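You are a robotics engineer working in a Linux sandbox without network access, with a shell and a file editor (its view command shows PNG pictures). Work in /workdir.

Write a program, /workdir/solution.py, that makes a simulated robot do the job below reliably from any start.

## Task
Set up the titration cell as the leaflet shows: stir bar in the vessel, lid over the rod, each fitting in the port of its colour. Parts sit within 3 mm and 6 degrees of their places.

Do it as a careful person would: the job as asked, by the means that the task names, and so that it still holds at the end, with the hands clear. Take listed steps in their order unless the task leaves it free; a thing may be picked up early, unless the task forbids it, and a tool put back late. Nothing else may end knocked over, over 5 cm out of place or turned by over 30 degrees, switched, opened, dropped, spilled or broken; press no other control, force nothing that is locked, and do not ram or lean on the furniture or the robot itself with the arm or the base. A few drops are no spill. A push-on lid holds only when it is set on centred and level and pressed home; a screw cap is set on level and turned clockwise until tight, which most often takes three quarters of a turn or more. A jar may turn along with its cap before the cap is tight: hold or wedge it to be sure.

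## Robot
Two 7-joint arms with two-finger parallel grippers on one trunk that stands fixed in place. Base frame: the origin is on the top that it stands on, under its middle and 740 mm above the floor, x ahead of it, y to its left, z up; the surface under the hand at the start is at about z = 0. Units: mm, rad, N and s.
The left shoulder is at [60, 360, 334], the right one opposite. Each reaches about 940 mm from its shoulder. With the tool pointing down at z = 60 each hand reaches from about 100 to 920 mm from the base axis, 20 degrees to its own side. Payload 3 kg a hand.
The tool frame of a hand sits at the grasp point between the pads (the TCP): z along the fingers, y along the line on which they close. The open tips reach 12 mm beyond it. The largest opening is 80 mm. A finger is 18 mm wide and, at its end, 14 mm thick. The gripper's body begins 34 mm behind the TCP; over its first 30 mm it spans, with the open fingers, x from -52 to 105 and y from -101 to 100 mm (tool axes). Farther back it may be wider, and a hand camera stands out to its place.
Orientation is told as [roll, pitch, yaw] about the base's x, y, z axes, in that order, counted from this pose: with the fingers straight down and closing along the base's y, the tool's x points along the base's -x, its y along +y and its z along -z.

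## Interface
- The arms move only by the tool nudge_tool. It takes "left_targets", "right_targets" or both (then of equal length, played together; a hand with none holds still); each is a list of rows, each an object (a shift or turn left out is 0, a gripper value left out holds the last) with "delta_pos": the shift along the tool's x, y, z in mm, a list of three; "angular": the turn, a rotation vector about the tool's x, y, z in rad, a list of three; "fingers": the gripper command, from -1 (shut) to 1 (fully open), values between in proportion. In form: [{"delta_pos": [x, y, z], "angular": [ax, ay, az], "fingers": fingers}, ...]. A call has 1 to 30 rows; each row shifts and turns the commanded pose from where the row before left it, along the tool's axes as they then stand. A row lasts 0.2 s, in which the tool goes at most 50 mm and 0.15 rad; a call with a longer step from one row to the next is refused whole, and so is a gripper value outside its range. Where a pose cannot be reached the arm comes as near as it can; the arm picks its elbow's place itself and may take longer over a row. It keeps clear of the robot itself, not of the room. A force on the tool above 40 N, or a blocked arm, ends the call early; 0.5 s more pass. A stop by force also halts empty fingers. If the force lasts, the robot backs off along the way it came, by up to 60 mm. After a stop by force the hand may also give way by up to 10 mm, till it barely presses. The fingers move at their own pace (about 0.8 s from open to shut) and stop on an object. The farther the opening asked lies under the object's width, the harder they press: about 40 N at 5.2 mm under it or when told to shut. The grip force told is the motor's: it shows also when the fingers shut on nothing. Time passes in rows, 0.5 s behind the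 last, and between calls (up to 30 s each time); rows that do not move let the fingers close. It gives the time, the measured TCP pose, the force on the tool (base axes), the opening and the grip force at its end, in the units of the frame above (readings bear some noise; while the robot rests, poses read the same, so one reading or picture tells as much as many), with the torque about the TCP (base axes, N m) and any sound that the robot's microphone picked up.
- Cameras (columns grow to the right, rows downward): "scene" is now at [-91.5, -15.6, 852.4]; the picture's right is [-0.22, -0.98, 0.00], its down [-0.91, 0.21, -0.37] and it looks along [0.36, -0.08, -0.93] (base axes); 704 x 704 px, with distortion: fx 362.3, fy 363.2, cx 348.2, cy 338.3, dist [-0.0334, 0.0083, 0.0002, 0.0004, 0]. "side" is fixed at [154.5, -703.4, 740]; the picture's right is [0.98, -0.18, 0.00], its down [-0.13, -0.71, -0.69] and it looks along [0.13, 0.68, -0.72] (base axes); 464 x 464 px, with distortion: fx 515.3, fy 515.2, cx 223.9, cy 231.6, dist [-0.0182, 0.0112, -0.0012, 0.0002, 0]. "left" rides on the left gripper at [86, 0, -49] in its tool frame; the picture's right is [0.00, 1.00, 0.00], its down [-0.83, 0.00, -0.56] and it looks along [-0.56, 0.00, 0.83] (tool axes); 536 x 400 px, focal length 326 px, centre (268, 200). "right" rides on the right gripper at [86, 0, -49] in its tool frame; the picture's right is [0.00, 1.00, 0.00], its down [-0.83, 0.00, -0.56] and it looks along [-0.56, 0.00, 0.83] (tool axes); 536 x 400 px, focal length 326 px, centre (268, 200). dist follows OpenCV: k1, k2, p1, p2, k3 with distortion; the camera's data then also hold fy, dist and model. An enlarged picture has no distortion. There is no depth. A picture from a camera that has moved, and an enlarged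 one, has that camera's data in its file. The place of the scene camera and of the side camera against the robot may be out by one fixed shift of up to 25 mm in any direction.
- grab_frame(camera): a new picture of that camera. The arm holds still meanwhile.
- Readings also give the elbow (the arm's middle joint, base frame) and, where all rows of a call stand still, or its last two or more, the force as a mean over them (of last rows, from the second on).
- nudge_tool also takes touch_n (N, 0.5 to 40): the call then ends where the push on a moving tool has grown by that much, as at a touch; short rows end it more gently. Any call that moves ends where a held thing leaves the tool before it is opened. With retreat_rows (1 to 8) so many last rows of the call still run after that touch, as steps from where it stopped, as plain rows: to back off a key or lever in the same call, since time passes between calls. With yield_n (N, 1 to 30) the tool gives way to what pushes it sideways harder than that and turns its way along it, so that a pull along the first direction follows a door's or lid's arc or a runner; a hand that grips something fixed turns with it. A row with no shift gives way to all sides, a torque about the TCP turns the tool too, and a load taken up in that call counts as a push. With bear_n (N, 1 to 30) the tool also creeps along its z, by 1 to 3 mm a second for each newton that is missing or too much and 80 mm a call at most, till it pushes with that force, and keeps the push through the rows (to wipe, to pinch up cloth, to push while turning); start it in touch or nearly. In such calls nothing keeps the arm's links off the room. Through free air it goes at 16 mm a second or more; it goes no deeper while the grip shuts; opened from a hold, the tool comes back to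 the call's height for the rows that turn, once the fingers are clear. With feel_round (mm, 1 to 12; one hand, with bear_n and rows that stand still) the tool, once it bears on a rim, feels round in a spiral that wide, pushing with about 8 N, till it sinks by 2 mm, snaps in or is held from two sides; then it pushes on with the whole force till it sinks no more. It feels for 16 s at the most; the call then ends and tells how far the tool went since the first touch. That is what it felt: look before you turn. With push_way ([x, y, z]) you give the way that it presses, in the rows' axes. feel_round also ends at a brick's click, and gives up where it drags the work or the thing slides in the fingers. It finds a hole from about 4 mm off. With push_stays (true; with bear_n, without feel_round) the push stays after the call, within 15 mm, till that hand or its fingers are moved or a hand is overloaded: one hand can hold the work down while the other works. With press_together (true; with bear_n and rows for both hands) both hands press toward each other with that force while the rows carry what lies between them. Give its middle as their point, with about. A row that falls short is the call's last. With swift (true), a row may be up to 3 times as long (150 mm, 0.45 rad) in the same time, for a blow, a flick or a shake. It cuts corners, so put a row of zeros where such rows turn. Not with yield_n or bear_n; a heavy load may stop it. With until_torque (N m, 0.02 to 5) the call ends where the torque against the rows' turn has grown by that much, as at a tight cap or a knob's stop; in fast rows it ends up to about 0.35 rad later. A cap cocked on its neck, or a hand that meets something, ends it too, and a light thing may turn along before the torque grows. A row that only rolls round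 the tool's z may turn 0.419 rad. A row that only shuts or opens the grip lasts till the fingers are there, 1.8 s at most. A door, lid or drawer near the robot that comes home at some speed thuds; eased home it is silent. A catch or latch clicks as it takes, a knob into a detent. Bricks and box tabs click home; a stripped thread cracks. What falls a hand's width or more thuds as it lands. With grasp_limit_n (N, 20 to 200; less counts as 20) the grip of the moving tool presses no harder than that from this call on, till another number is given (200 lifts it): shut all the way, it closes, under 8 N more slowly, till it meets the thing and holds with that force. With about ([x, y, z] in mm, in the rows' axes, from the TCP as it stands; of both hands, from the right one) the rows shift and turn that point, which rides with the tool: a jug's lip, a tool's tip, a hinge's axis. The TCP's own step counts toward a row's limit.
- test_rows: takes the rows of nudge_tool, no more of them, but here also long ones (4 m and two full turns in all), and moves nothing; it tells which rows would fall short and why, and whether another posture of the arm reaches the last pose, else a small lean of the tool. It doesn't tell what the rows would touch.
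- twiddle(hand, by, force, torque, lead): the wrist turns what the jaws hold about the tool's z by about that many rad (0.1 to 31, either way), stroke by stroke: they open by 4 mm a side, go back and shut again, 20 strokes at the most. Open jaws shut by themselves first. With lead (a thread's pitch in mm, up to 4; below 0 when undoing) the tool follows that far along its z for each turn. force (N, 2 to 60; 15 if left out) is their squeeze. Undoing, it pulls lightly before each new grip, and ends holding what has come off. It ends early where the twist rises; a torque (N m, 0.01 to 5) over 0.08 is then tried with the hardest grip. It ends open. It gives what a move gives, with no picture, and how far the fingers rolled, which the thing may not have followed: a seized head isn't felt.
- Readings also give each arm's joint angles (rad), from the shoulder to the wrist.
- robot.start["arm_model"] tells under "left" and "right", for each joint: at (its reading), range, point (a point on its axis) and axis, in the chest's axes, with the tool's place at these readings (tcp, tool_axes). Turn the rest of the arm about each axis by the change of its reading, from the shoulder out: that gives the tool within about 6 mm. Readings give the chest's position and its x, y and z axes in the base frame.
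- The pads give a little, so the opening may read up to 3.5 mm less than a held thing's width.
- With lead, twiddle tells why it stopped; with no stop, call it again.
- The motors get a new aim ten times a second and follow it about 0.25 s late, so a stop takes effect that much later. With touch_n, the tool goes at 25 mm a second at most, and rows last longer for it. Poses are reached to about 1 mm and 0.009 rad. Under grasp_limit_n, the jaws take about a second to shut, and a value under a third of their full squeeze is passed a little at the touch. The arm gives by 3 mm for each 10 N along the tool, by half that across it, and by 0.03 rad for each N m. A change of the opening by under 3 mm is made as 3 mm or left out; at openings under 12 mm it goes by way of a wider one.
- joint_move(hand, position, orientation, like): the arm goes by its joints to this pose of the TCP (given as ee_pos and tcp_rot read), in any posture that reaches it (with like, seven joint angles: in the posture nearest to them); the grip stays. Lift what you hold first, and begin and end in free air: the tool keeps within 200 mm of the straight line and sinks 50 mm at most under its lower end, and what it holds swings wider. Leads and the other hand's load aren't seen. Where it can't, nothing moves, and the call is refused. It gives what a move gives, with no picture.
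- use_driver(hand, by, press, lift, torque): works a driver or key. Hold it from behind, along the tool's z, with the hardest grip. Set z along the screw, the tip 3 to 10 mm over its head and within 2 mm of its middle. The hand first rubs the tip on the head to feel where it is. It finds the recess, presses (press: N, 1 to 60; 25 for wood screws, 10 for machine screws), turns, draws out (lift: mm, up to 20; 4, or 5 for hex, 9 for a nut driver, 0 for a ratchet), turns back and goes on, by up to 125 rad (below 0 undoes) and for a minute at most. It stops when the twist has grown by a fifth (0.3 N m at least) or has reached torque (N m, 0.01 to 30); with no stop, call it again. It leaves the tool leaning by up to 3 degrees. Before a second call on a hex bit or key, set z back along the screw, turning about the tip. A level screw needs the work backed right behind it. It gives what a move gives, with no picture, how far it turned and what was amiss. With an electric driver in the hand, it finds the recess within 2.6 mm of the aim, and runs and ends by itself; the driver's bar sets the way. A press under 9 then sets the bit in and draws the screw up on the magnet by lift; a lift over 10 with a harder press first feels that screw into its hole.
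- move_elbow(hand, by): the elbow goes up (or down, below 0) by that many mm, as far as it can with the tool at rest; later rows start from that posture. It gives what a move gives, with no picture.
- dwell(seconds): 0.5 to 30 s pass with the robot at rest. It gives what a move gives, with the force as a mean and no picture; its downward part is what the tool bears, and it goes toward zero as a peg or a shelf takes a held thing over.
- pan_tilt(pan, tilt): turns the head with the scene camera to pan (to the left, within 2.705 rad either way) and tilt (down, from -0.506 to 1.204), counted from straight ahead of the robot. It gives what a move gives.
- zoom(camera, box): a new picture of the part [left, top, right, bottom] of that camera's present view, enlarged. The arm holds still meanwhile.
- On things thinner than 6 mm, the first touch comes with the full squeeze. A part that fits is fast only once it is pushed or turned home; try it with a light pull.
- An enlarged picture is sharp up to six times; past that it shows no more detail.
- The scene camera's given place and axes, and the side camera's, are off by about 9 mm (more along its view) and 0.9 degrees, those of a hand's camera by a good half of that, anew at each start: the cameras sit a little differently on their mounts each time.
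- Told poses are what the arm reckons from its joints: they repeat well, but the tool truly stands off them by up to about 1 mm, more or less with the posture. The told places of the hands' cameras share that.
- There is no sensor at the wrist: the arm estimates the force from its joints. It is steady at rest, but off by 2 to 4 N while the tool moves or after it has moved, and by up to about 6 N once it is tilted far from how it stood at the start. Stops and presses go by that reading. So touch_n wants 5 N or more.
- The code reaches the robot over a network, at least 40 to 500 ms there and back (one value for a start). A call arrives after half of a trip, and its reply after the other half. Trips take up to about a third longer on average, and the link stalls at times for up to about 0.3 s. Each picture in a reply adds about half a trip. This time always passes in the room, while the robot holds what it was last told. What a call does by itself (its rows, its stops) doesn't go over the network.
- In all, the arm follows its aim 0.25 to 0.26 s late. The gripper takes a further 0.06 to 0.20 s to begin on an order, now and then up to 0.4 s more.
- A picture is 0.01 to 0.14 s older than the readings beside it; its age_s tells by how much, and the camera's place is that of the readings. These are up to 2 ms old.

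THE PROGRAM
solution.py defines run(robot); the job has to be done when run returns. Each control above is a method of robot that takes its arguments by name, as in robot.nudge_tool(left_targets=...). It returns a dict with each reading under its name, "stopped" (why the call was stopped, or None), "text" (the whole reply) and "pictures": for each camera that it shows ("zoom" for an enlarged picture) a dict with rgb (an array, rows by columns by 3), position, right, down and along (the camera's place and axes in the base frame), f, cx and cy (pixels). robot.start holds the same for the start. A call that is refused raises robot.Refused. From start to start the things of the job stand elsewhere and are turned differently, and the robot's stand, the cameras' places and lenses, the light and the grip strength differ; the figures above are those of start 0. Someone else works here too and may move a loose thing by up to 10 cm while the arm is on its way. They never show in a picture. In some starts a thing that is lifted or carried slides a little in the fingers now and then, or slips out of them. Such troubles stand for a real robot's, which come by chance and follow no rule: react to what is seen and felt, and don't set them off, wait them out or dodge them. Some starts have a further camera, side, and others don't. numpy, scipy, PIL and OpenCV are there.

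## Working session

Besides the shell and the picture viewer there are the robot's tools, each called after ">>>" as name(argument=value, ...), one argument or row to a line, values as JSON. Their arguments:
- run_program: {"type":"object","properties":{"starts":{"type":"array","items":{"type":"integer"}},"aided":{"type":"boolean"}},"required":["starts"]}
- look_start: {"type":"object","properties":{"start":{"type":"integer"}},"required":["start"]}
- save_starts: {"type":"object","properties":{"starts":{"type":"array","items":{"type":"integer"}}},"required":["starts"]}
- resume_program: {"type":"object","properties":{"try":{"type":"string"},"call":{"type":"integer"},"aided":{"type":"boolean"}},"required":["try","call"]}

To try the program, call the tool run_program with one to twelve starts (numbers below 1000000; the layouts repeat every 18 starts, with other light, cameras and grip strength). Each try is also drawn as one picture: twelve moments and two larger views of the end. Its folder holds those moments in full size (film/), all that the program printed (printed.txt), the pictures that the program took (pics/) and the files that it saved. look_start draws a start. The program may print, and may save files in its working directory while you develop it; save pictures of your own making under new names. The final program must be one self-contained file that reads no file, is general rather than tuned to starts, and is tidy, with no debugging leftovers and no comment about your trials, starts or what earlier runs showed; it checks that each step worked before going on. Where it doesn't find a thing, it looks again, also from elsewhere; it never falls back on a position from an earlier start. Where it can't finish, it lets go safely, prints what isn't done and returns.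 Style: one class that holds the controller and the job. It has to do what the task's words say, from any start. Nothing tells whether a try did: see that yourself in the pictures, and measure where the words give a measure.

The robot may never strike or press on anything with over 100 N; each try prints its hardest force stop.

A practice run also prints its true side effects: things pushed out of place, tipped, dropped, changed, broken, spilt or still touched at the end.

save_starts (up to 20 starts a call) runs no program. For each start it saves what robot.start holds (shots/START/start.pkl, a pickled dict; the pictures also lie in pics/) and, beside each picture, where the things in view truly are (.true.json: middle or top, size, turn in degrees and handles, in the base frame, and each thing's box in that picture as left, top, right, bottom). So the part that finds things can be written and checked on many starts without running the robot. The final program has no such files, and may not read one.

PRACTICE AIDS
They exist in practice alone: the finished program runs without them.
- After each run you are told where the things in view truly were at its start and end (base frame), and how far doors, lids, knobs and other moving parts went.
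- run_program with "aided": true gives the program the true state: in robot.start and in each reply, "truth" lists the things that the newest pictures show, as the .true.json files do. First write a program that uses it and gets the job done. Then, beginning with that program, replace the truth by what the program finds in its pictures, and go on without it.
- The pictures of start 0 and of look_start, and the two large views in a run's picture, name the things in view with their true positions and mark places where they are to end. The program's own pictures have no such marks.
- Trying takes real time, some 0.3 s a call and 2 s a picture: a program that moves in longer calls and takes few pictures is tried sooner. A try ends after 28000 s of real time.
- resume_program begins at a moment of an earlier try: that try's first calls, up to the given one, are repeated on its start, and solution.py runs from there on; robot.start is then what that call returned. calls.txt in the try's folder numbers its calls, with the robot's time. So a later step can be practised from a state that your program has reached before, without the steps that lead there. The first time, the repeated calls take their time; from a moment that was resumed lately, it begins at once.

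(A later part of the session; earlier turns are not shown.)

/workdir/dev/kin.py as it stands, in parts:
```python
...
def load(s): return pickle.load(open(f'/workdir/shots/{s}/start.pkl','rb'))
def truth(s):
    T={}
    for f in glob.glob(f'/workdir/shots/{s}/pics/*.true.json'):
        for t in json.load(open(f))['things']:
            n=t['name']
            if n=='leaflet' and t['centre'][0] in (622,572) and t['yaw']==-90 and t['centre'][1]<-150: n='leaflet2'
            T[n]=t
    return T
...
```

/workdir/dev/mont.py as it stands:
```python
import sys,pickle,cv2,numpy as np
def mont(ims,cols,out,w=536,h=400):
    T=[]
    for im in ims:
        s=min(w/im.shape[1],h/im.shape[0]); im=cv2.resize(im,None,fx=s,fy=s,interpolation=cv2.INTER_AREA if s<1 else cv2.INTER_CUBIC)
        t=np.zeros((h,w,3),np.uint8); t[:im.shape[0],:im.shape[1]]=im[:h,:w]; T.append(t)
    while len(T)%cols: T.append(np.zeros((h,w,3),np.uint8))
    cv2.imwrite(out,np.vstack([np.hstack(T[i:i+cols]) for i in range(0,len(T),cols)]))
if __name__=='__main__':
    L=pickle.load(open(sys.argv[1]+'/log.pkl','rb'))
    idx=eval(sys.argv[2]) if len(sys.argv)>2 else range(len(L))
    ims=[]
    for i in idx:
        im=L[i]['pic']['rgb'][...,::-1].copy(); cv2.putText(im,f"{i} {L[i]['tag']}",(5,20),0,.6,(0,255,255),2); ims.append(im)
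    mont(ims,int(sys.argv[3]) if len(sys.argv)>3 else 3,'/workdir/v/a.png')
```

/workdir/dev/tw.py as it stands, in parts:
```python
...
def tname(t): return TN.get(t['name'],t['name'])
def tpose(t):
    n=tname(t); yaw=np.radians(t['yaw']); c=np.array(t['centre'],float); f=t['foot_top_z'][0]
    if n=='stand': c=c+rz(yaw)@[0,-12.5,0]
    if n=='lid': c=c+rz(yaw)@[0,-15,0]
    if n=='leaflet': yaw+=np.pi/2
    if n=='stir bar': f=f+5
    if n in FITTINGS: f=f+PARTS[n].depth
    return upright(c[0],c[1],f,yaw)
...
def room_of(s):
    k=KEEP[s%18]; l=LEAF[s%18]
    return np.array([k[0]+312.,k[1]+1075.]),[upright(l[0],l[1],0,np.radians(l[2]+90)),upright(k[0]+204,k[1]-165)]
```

```bash
cd /workdir && cat dev/e6.py; cat shots/0/pics/000_scene.true.json | python3 -c "
import json,sys
d=json.load(sys.stdin)
print([k for k in d]); 
for t in d['things']: print(t)
"; cat shots/0/pics/000_scene.json; cat runs/010_start11/printed.txt | tail -30; df -h /workdir | tail -1
```

```text
def run(robot):
    e=Ex(robot); L='left'
    T={t['name']:t for t in robot.start['truth']}
    def note(h,r,tag): e.last=r; return r
    e.note=note
    sy=np.radians(T['cell stand']['yaw']); S=np.array(T['cell stand']['centre'])+rz(sy)@[0,-12.5,0]; rod=S+rz(sy)@[0,57,0]; rod[2]=0
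    e.go('right',[450,-400,400],0)
    yaw=0.; R=rz(yaw)@DOWN
    e.jm(L,rod+[0,0,250],yaw); e.grip(L,10)
    for x,y in ((-48,0),(-40,0),(-33,0),(-26,0),(-48,25),(-40,25),(-40,50),(-33,50),(-26,50),(-33,85),(-26,85),(-18,85),(-26,-85),(-40,-40),(26,85),(33,85),(33,50),(42,50),(42,30),(60,0),(60,30),(80,0),(80,28),(80,45),(98,0),(98,28)):
        p=rod-R@[x,y,0]
        e.go(L,p+[0,0,125],yaw); e.go(L,p+[0,0,108],yaw); r=e.go(L,p+[0,0,72],yaw,step=3,touch_n=6)
        print(x,y,'touch' if r['stopped'] else 'free',round(139-r['left_ee_pos'][2],1)); e.go(L,p+[0,0,125],yaw)
    e.jm(L,[400,200,330],0.); e.snap(L,'hand',[400,200,400],300,cam='scene'); e.snap(L,'hand',[400,200,400],300,cam='side')
    e.go(L,[400,200,330],1.5); e.snap(L,'hand',[400,200,400],300,cam='scene'); e.snap(L,'hand',[400,200,400],300,cam='side')
    e.save()
['time_s', 'things']
{'name': 'cell stand', 'centre': [249.0, -35.0, 70.0], 'size': [120.0, 135.0, 139.0], 'yaw': -105.0, 'tilt': 0, 'foot_top_z': [0.0, 139.0], 'box': [302, 295, 354, 363]}
{'name': 'titration vessel', 'centre': [397.0, 10.0, 43.0], 'size': [72.0, 72.0, 85.0], 'yaw': 157.0, 'tilt': 0, 'foot_top_z': [0.0, 85.0], 'box': [284, 262, 316, 302]}
{'name': 'long stir bar', 'centre': [457.0, 176.0, 5.0], 'size': [30.0, 10.0, 10.0], 'yaw': -99.0, 'tilt': 0, 'foot_top_z': [0.0, 10.0], 'box': [233, 280, 245, 284]}
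{'name': 'cell lid', 'centre': [146.0, 184.0, 19.0], 'size': [82.0, 112.0, 37.0], 'yaw': -161.0, 'tilt': 0, 'foot_top_z': [0.0, 37.0], 'box': [223, 378, 269, 414]}
{'name': 'electrode sleeve', 'centre': [214.0, -216.0, 98.0], 'size': [22.0, 22.0, 24.0], 'yaw': -69.0, 'tilt': 0, 'foot_top_z': [86.0, 110.0], 'box': [402, 314, 413, 325]}
{'name': 'glass electrode', 'centre': [270.0, -366.0, 79.0], 'size': [16.0, 16.0, 133.0], 'yaw': -69.0, 'tilt': 0, 'foot_top_z': [13.0, 146.0], 'box': [451, 276, 469, 306]}
{'name': 'dosing tip', 'centre': [242.0, -291.0, 81.0], 'size': [15.0, 15.0, 124.0], 'yaw': -69.0, 'tilt': 0, 'foot_top_z': [19.0, 143.0], 'box': [431, 294, 441, 307]}
{'name': 'temperature probe', 'centre': [256.0, -328.0, 83.0], 'size': [15.0, 15.0, 128.0], 'yaw': -69.0, 'tilt': 0, 'foot_top_z': [19.0, 147.0], 'box': [445, 284, 455, 299]}
{'name': 'drying tube', 'centre': [285.0, -403.0, 117.0], 'size': [16.0, 16.0, 74.0], 'yaw': -69.0, 'tilt': 0, 'foot_top_z': [80.0, 154.0], 'box': [470, 265, 485, 283]}
{'name': 'port stopper', 'centre': [228.0, -253.0, 107.0], 'size': [16.0, 16.0, 56.0], 'yaw': -69.0, 'tilt': 0, 'foot_top_z': [79.0, 135.0], 'box': [418, 302, 427, 315]}
{'name': 'leaflet', 'centre': [580.0, -74.0, 133.0], 'size': [420.0, 193.0, 265.0], 'yaw': -87.0, 'tilt': 0, 'foot_top_z': [0.0, 265.0], 'box': [216, 122, 401, 274]}
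{'name': 'keeper disc', 'centre': [418.0, -525.0, 12.0], 'size': [112.0, 112.0, 24.0], 'yaw': -90.0, 'tilt': 0, 'foot_top_z': [0.0, 24.0], 'box': [468, 233, 509, 267]}
{'name': 'fitting holder', 'centre': [249.0, -310.0, 49.0], 'size': [250.0, 80.0, 98.0], 'yaw': -69.0, 'tilt': 0, 'foot_top_z': [0.0, 98.0], 'box': [385, 272, 486, 354]}
{'name': 'slotted carrier', 'centre': [273.0, -525.0, 18.0], 'size': [112.0, 112.0, 36.0], 'yaw': -90.0, 'tilt': 0, 'foot_top_z': [0.0, 36.0], 'box': [485, 273, 530, 294]}
{'name': 'leaflet', 'centre': [622.0, -690.0, 133.0], 'size': [420.0, 193.0, 265.0], 'yaw': -90.0, 'tilt': 0, 'foot_top_z': [0.0, 265.0], 'box': [440, 98, 604, 224]}
{'name': 'basket foot', 'centre': [278.0, -690.0, 74.0], 'size': [120.0, 120.0, 148.0], 'yaw': -90.0, 'tilt': 0, 'foot_top_z': [0.0, 148.0], 'box': [540, 250, 596, 297]}
{"position": [-91.5, -15.6, 852.4], "right": [-0.2214, -0.9752, 0.0], "down": [-0.9067, 0.2059, -0.3681], "along": [0.359, -0.0815, -0.9298], "f": 362.3, "cx": 348.2, "cy": 338.3, "fy": 363.2, "dist": [-0.0334, 0.0083, 0.0002, 0.0004, 0], "model": "radial", "age_s": 0.089}   TRUTH 47 drying tube [392.0, -245.0, 235.0] -59.0 0 [198.0, 272.0]
jm [211.9, 69.3, 262.7] [0.002, 0.002, 1.154] F [0.2, -0.6, 0.1] 14.9 
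go [211.9  69.6 200. ] 1.152 [211.7, 69.5, 200.1] [-0.003, -0.005, 1.153] F [1.0, 1.1, 1.1] 14.9 
   TRUTH 48 drying tube [212.0, 70.0, 170.0] -113.0 1 [133.0, 207.0]
go [211.9  69.6 165. ] 1.152 [211.9, 70.4, 170.5] [0.004, -0.002, 1.148] F [-0.5, 1.2, 2.3] 14.9 stopped in row 4 (right hand): the force on the tool changed by as much as was asked; the 
   TRUTH 49 drying tube [212.0, 71.0, 140.0] -114.0 0 [103.0, 177.0]
go [211.9  69.6 161.5] 1.152 [212.0, 70.4, 170.5] [0.002, 0.0, 1.148] F [0.2, 1.0, 2.0] 14.9 stopped in row 4 (right hand): the force on the tool changed by as much as was asked; the 
   TRUTH 50 drying tube [212.0, 71.0, 140.0] -113.0 0 [103.0, 177.0]
grip 24 [212.0, 69.6, 170.5] [-0.004, 0.009, 1.148] F [-0.2, 1.9, 0.3] 24.0 
go [211.9  69.6 250. ] 1.152 [211.3, 69.1, 250.4] [0.002, -0.007, 1.155] F [-0.9, 1.8, -0.2] 24.0 
   TRUTH 51 drying tube [212.0, 70.0, 140.0] -113.0 0 [103.0, 177.0]
jm [372.1, -212.1, 250.1] [-0.002, 0.002, 2.095] F [-0.5, 2.1, 0.6] 24.0 
grip 36 [372.0, -212.0, 249.8] [0.0, 0.002, 2.093] F [-0.4, 2.2, 0.8] 36.0 
   TRUTH 52 glass electrode [372.0, -212.0, 79.0] -60.0 0 [13.0, 146.0]
go [ 372. -212.  175.] 2.094 [372.2, -211.8, 174.9] [0.0, 0.002, 2.093] F [0.8, 0.9, 0.9] 36.0 
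go [ 372. -212.  133.] 2.094 [371.8, -211.5, 132.8] [-0.003, -0.003, 2.1] F [0.2, 1.6, 0.6] 36.0 
grip 0 [371.8, -211.7, 132.6] [-0.002, -0.003, 2.1] F [-0.1, 1.4, 0.7] 14.9 
go [ 372. -212.  318.] 2.094 [371.4, -212.9, 318.9] [0.003, 0.002, 2.089] F [0.2, 0.9, 0.2] 14.9 
   TRUTH 53 glass electrode [372.0, -213.0, 265.0] -60.0 0 [199.0, 332.0]
jm [259.3, 65.1, 327.8] [0.0, 0.0, 1.782] F [0.5, 0.5, 0.6] 14.9 
go [259.2  64.6 265. ] 1.780 [258.8, 64.0, 265.5] [0.0, 0.0, 1.782] F [-0.4, 1.8, 0.7] 14.9 
   TRUTH 54 glass electrode [259.0, 64.0, 211.0] -66.0 0 [145.0, 278.0]
go [259.2  64.6 163. ] 1.780 [259.0, 64.0, 168.1] [0.0, 0.0, 1.782] F [0.4, 0.5, 0.9] 14.9 stopped in row 11 (right hand): the force on the tool changed by as much as was asked; the
   TRUTH 55 glass electrode [259.0, 64.0, 114.0] -66.0 0 [48.0, 181.0]
go [259.2  64.6 159.1] 1.780 [259.9, 65.1, 167.8] [-0.004, -0.002, 1.773] F [0.0, -4.4, 18.3] 14.9 
   TRUTH 56 glass electrode [260.0, 65.0, 114.0] -67.0 0 [48.0, 181.0]
grip 24 [259.8, 65.1, 167.9] [-0.004, -0.003, 1.773] F [0.3, 0.3, 0.2] 24.0 
go [259.2  64.6 250. ] 1.780 [259.2, 64.1, 241.8] [0.005, 0.002, 1.782] F [0.2, 1.6, 0.3] 24.0 
   TRUTH 57 glass electrode [260.0, 65.0, 114.0] -67.0 0 [48.0, 181.0]
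go [ 450 -300  350] 1.780 [449.9, -300.1, 350.0] [-0.001, 0.0, 1.777] F [-1.2, 2.5, 0.7] 24.0 
/dev/vda        252G  1.9G   80G   3% /
```

```bash
cd /workdir && python3 - <<'E'
import pickle
L=pickle.load(open('runs/010_start11/log.pkl','rb'))
print([(i,l['tag'],l['cam']) for i,l in enumerate(L)])
print(L[0]['pic'].keys(), L[0]['truth'][:2] if 'truth' in L[0] else None)
E
python3 dev/mont.py runs/010_start11 'range(0,12)' 3; cp v/a.png v/b.png;  python3 dev/mont.py runs/010_start11 'range(12,24)' 3
```

```text
[(0, 'titration vessel', 'left'), (1, 'titration vessel', 'left'), (2, 'titration vessel', 'left'), (3, 'titration vessel', 'left'), (4, 'titration vessel', 'left'), (5, 'titration vessel', 'left'), (6, 'titration vessel', 'left'), (7, 'long stir bar', 'left'), (8, 'long stir bar', 'left'), (9, 'long stir bar', 'left'), (10, 'long stir bar', 'left'), (11, 'long stir bar', 'left'), (12, 'long stir bar', 'left'), (13, 'long stir bar', 'left'), (14, 'bar in', 'left'), (15, 'cell lid', 'left'), (16, 'cell lid', 'left'), (17, 'cell lid', 'left'), (18, 'cell lid', 'left'), (19, 'cell lid', 'left'), (20, 'cell lid', 'left'), (21, 'cell lid', 'left'), (22, 'electrode sleeve', 'right'), (23, 'electrode sleeve', 'right'), (24, 'electrode sleeve', 'right'), (25, 'electrode sleeve', 'right'), (26, 'electrode sleeve', 'right'), (27, 'electrode sleeve', 'right'), (28, 'port stopper', 'right'), (29, 'port stopper', 'right'), (30, 'port stopper', 'right'), (31, 'port stopper', 'right'), (32, 'port stopper', 'right'), (33, 'port stopper', 'right'), (34, 'temperature probe', 'right'), (35, 'temperature probe', 'right'), (36, 'temperature probe', 'right'), (37, 'temperature probe', 'right'), (38, 'temperature probe', 'right'), (39, 'temperature probe', 'right'), (40, 'dosing tip',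 'right'), (41, 'dosing tip', 'right'), (42, 'dosing tip', 'right'), (43, 'dosing tip', 'right'), (44, 'dosing tip', 'right'), (45, 'dosing tip', 'right'), (46, 'drying tube', 'right'), (47, 'drying tube', 'right'), (48, 'drying tube', 'right'), (49, 'drying tube', 'right'), (50, 'drying tube', 'right'), (51, 'drying tube', 'right'), (52, 'glass electrode', 'right'), (53, 'glass electrode', 'right'), (54, 'glass electrode', 'right'), (55, 'glass electrode', 'right'), (56, 'glass electrode', 'right'), (57, 'glass electrode', 'right'), (58, 'end', 'scene'), (59, 'end', 'side')]
dict_keys(['position', 'right', 'down', 'along', 'f', 'cx', 'cy', 'age_s', 'rgb']) [{'name': 'cell stand', 'centre': [247.0, 62.0, 70.0], 'size': [120.0, 135.0, 139.0], 'yaw': -78.0, 'tilt': 0, 'foot_top_z': [0.0, 139.0]}, {'name': 'titration vessel', 'centre': [404.0, 79.0, 43.0], 'size': [72.0, 72.0, 85.0], 'yaw': -171.0, 'tilt': 0, 'foot_top_z': [0.0, 85.0]}]
```

View /workdir/v/b.png

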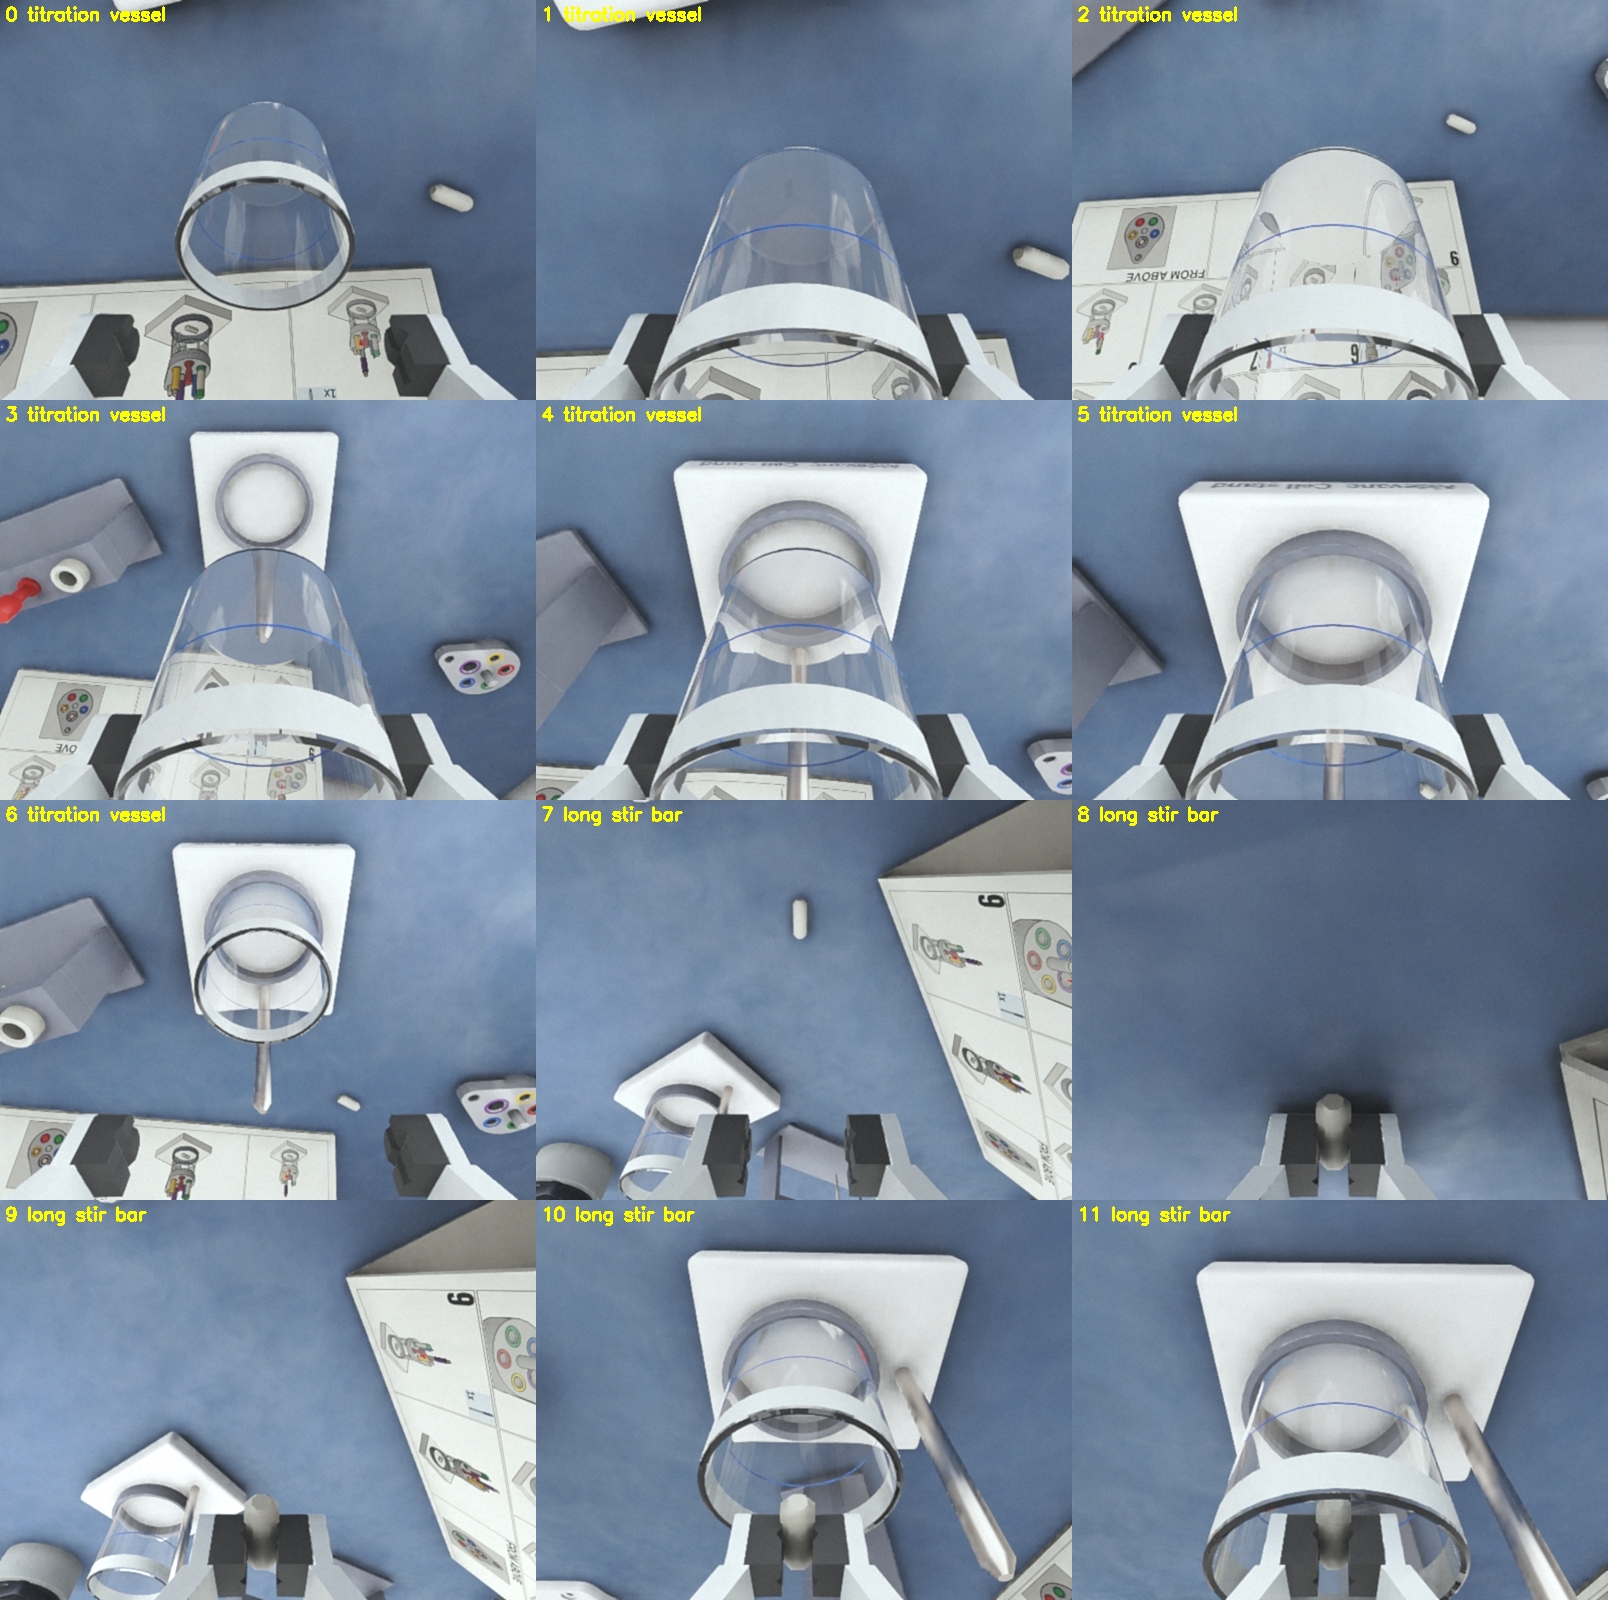

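View /workdir/v/a.png

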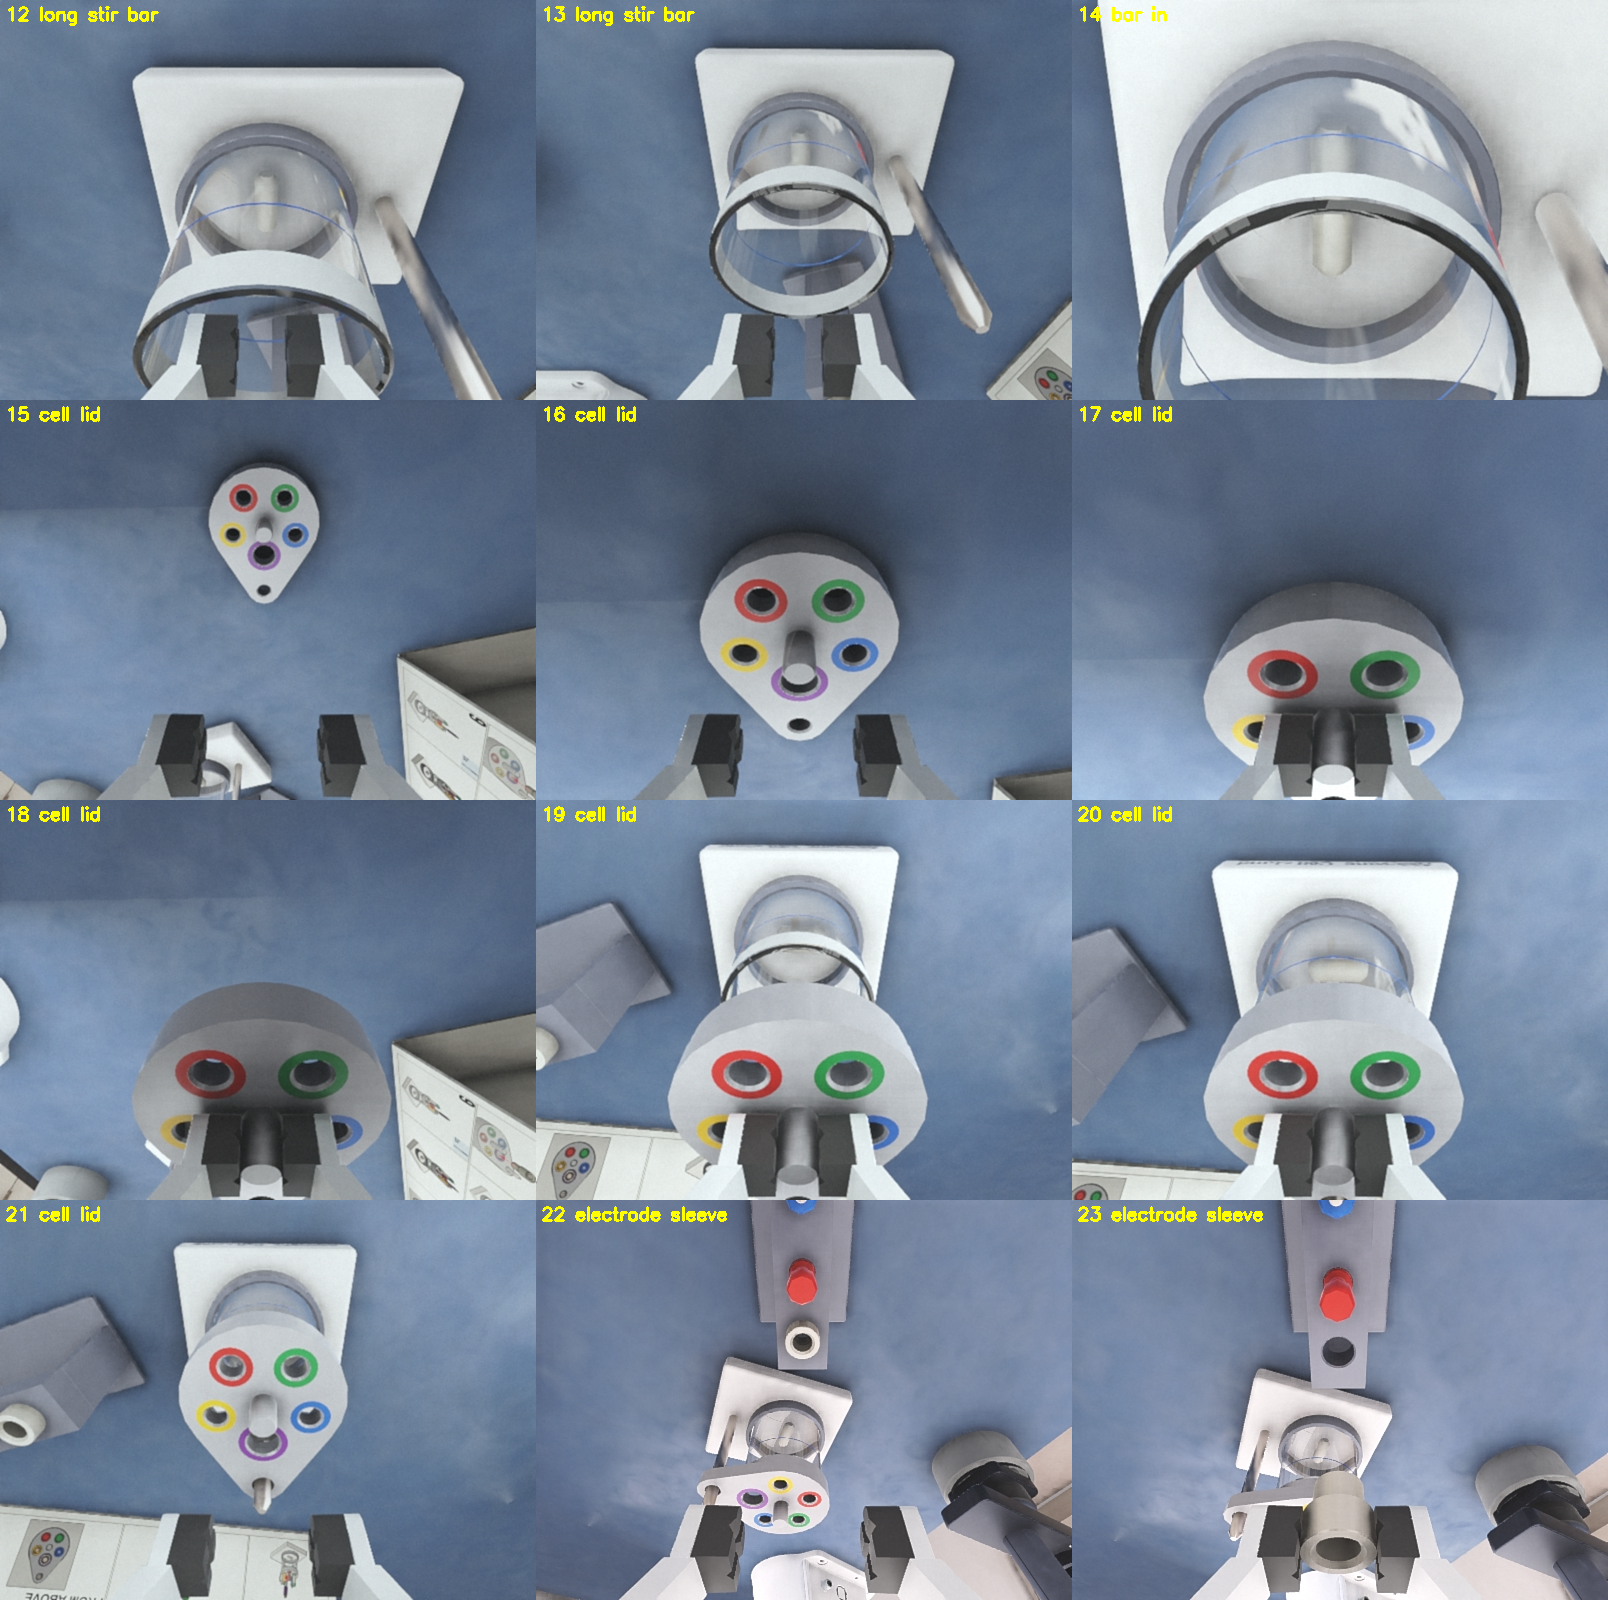

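```bash
cd /workdir && python3 dev/mont.py runs/010_start11 '[24,25,27,28,29,30,31,33,34,35,36,37]' 3; cp v/a.png v/b.png;  python3 dev/mont.py runs/010_start11 '[39,40,41,43,46,47,48,51,52,53,54,57]' 3
```

```text
(no output)
```

View /workdir/v/b.png

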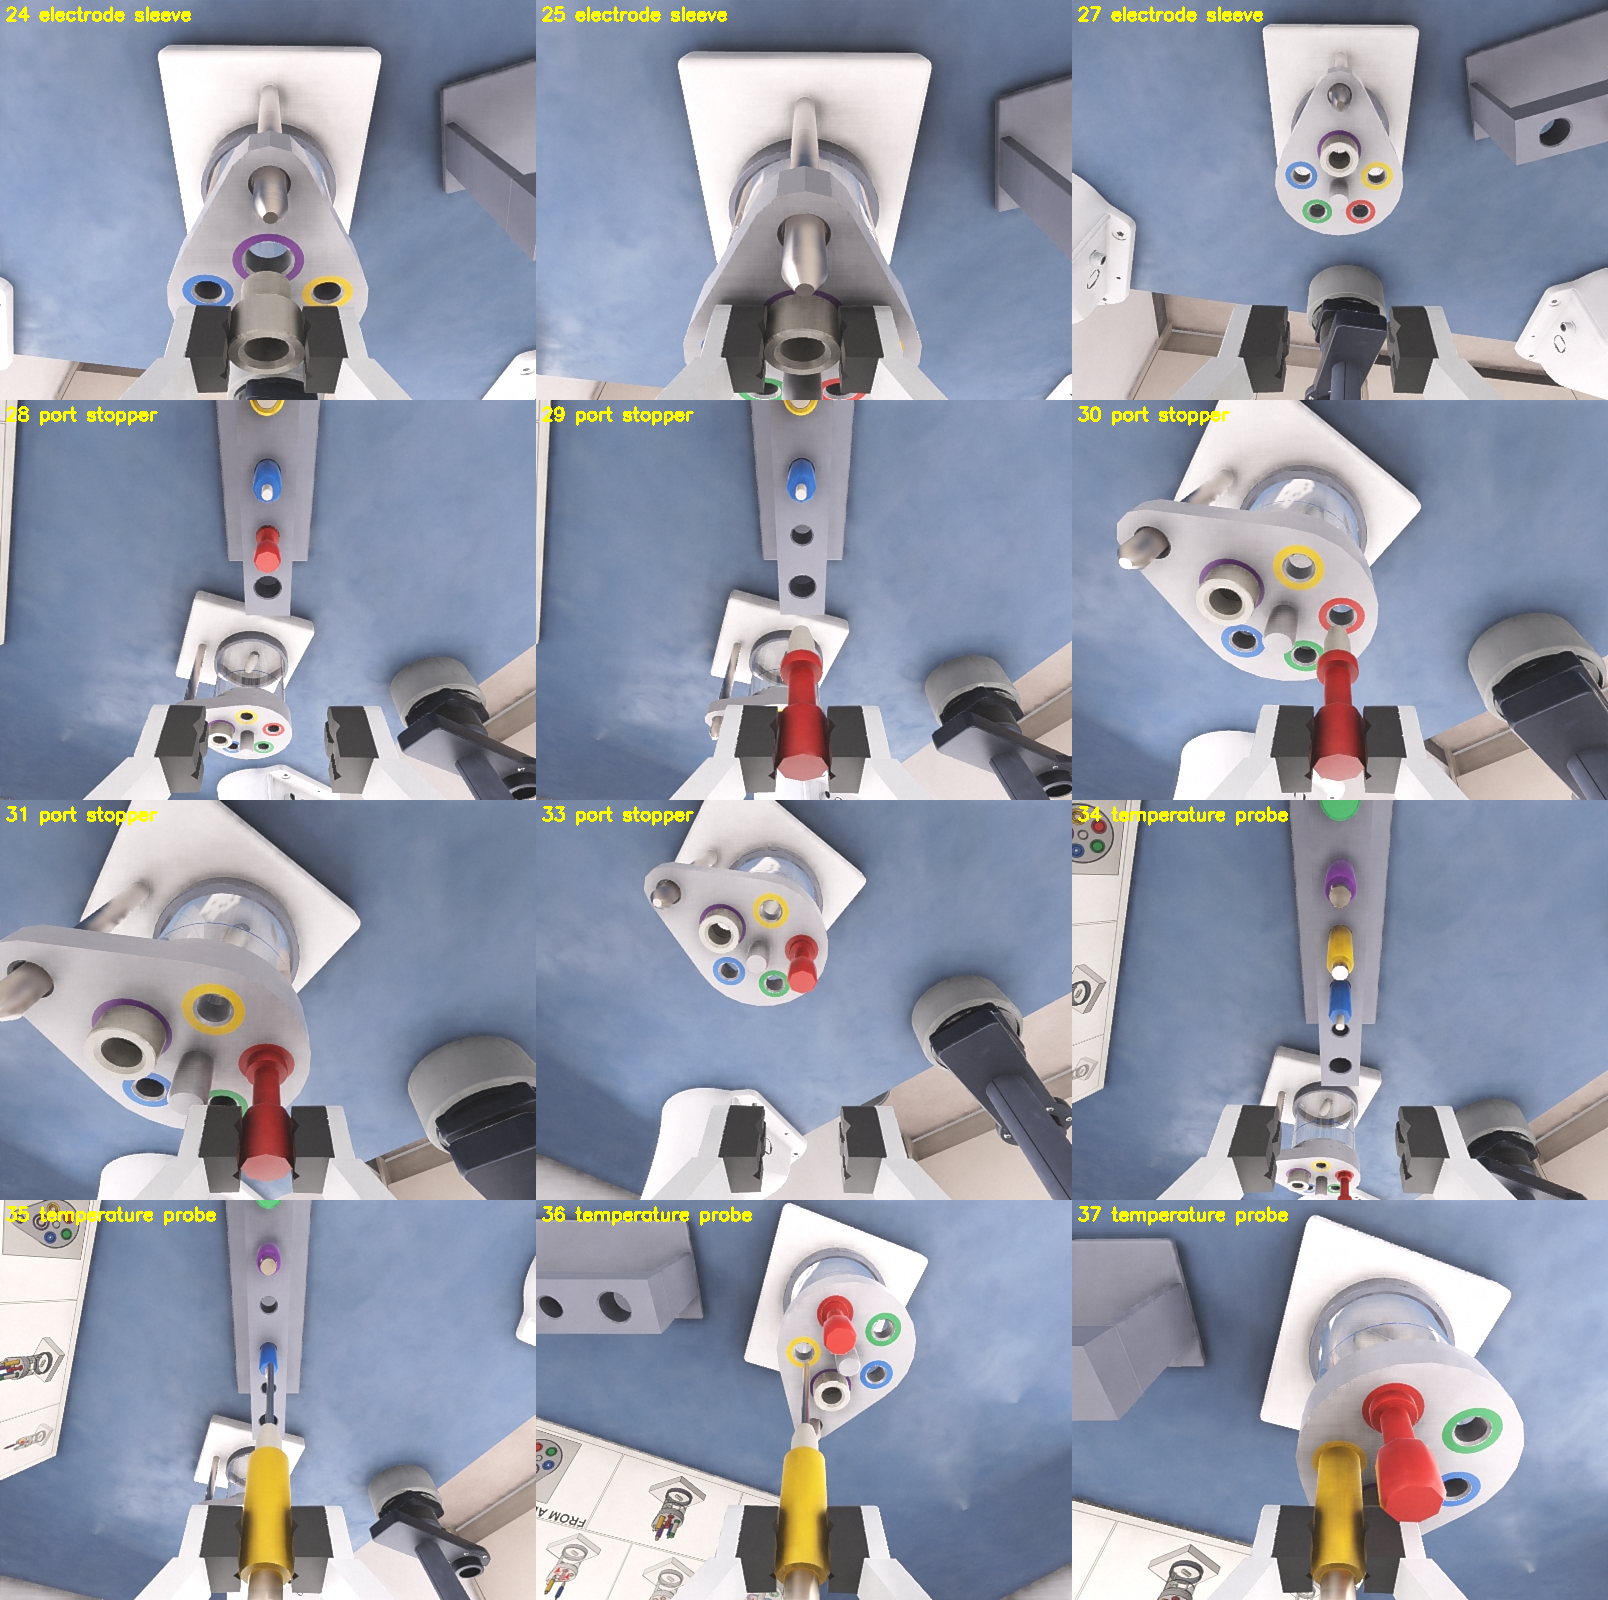

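View /workdir/v/a.png

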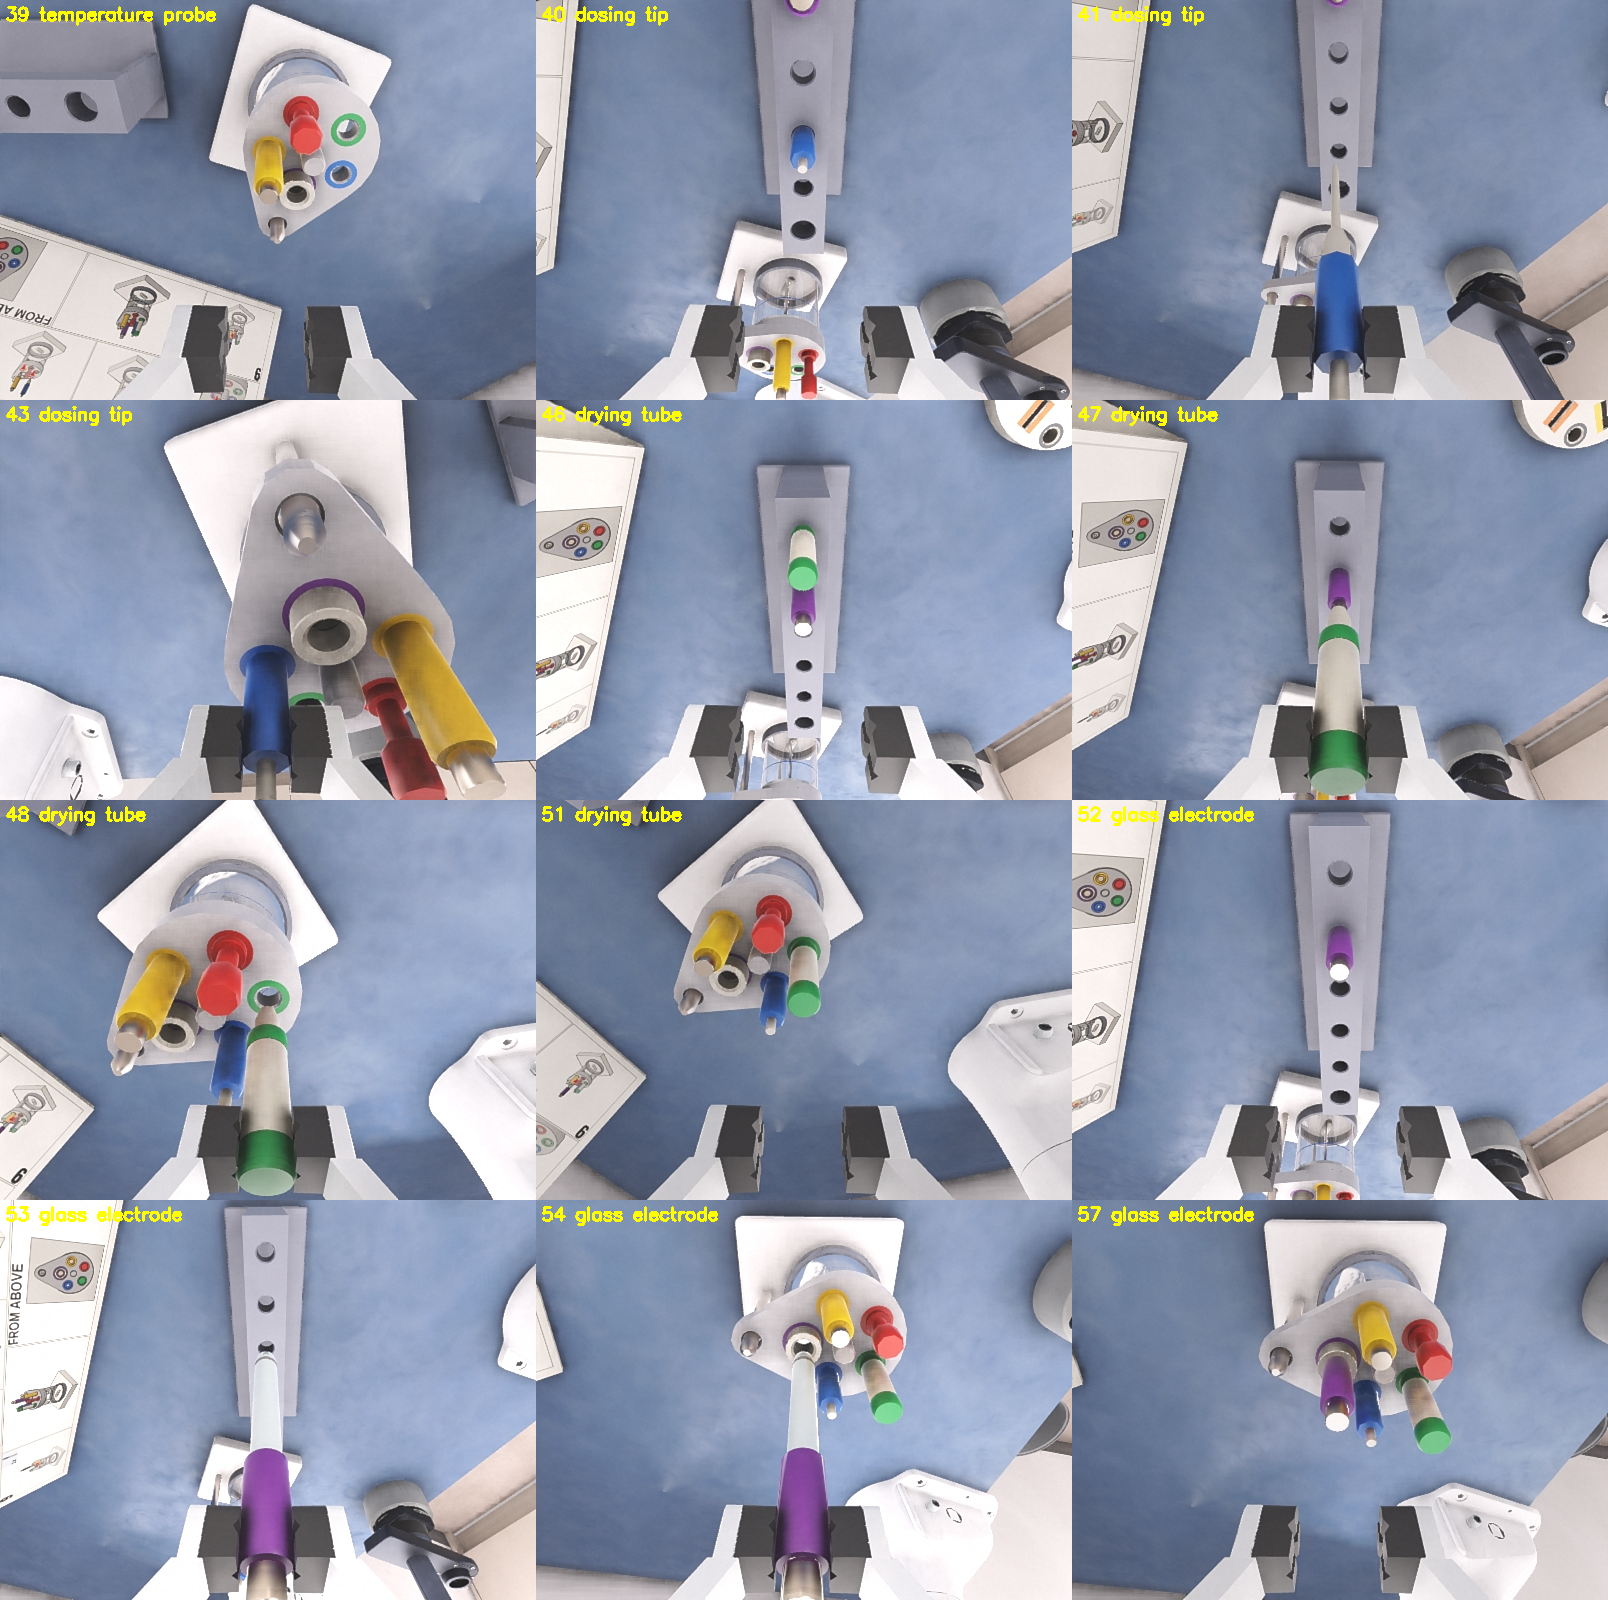

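```bash
cd /workdir && python3 - <<'E'
import sys; sys.path.insert(0,'dev')
import kin
exec(''.join(open('/workdir/'+f).read() for f in('src/a_head.py','dev/tw.py')))
for s in range(18):
    T={**kin.truth(s+18),**kin.truth(s)}
    print(s,room_of(s)[0],' '.join('%s(%d,%d,%d)'%(tname(t)[:5],*tpose(t).p[:2],t['yaw']) for n in('stand','vessel','stir bar','lid','holder') for t in T.values() if tname(t)==n))
print(sorted({n for s in range(36) for n in kin.truth(s)}))
E
cat runs/010_start11/calls.txt | head -12; tail -3 runs/010_start11/calls.txt
```

```text
0 [730. 550.] stand(236,-31,-105) vesse(397,10,157) stir (457,176,-99) lid(141,198,-161) holde(249,-310,-69)
1 [730. 850.] stand(391,318,-121) vesse(202,300,165) stir (508,553,59) lid(294,505,119)
2 [730. 550.] stand(324,71,-73) vesse(371,-78,58) stir (394,236,91) lid(177,222,21) holde(212,-168,-110)
3 [730. 650.] stand(394,-49,-156) vesse(416,239,66) stir (195,210,20) lid(191,419,175) holde(175,-57,-87)
4 [730. 950.] stand(418,217,58) vesse(166,515,152) stir (158,675,-1) lid(313,504,-138) holde(234,227,-91)
5 [730. 550.] stand(418,-9,48) vesse(381,205,90) stir (306,193,22) lid(168,185,-117) holde(159,-151,-98)
6 [730. 650.] stand(304,133,-126) vesse(459,354,89) stir (162,136,172) lid(260,454,-164) holde(259,-107,-88)
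7 [680. 600.] stand(306,59,-6) vesse(29,112,-49) stir (463,237,-81) lid(320,261,44) holde(340,-192,-67)
8 [730. 650.] stand(367,47,-98) vesse(150,65,38) stir (194,282,6) lid(352,223,140)
9 [730. 950.] stand(403,372,45) vesse(421,671,171) stir (242,639,-123) lid(199,511,122) holde(165,149,-118)
10 [730. 650.] stand(230,159,151) vesse(441,148,111) stir (371,423,172) lid(194,332,-46) holde(185,-130,-57)
11 [730. 650.] stand(234,59,-78) vesse(404,79,-171) stir (430,201,-114) lid(391,379,168) holde(342,-160,-60)
12 [730. 750.] stand(400,5,-137) vesse(257,170,-135) stir (461,277,-33) lid(401,387,-114)
13 [730. 600.] stand(416,-23,0) vesse(246,65,122) stir (344,93,-120) lid(376,346,-48) holde(207,-199,-97)
14 [730. 750.] stand(164,206,-130) vesse(317,423,-172) stir (469,370,71) lid(337,294,-95) holde(301,-81,-75)
15 [730. 850.] stand(403,188,-54) vesse(209,253,2) stir (466,422,-20) lid(146,497,119)
16 [680. 600.] stand(266,177,-173) vesse(121,-131,-135) stir (90,192,55) lid(233,411,-93) holde(268,-133,-71)
17 [730. 650.] stand(200,68,61) vesse(107,225,105) stir (213,266,70) lid(380,155,154)
['basket foot', 'cell lid', 'cell stand', 'dosing tip', 'drying tube', 'electrode sleeve', 'fitting holder', 'glass electrode', 'keeper disc', 'leaflet', 'leaflet2', 'long stir bar', 'port stopper', 'slotted carrier', 'temperature probe', 'titration vessel']
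1 1.7 s nudge_tool
2 3.6 s joint_move
3 5.4 s nudge_tool
4 5.5 s grab_frame
5 6.4 s nudge_tool
6 9.4 s nudge_tool
7 11.0 s nudge_tool
8 11.1 s grab_frame
9 13.2 s nudge_tool
10 13.3 s grab_frame
11 15.0 s joint_move
12 15.1 s grab_frame
172 216.6 s nudge_tool
173 216.8 s zoom
174 217.0 s zoom
```

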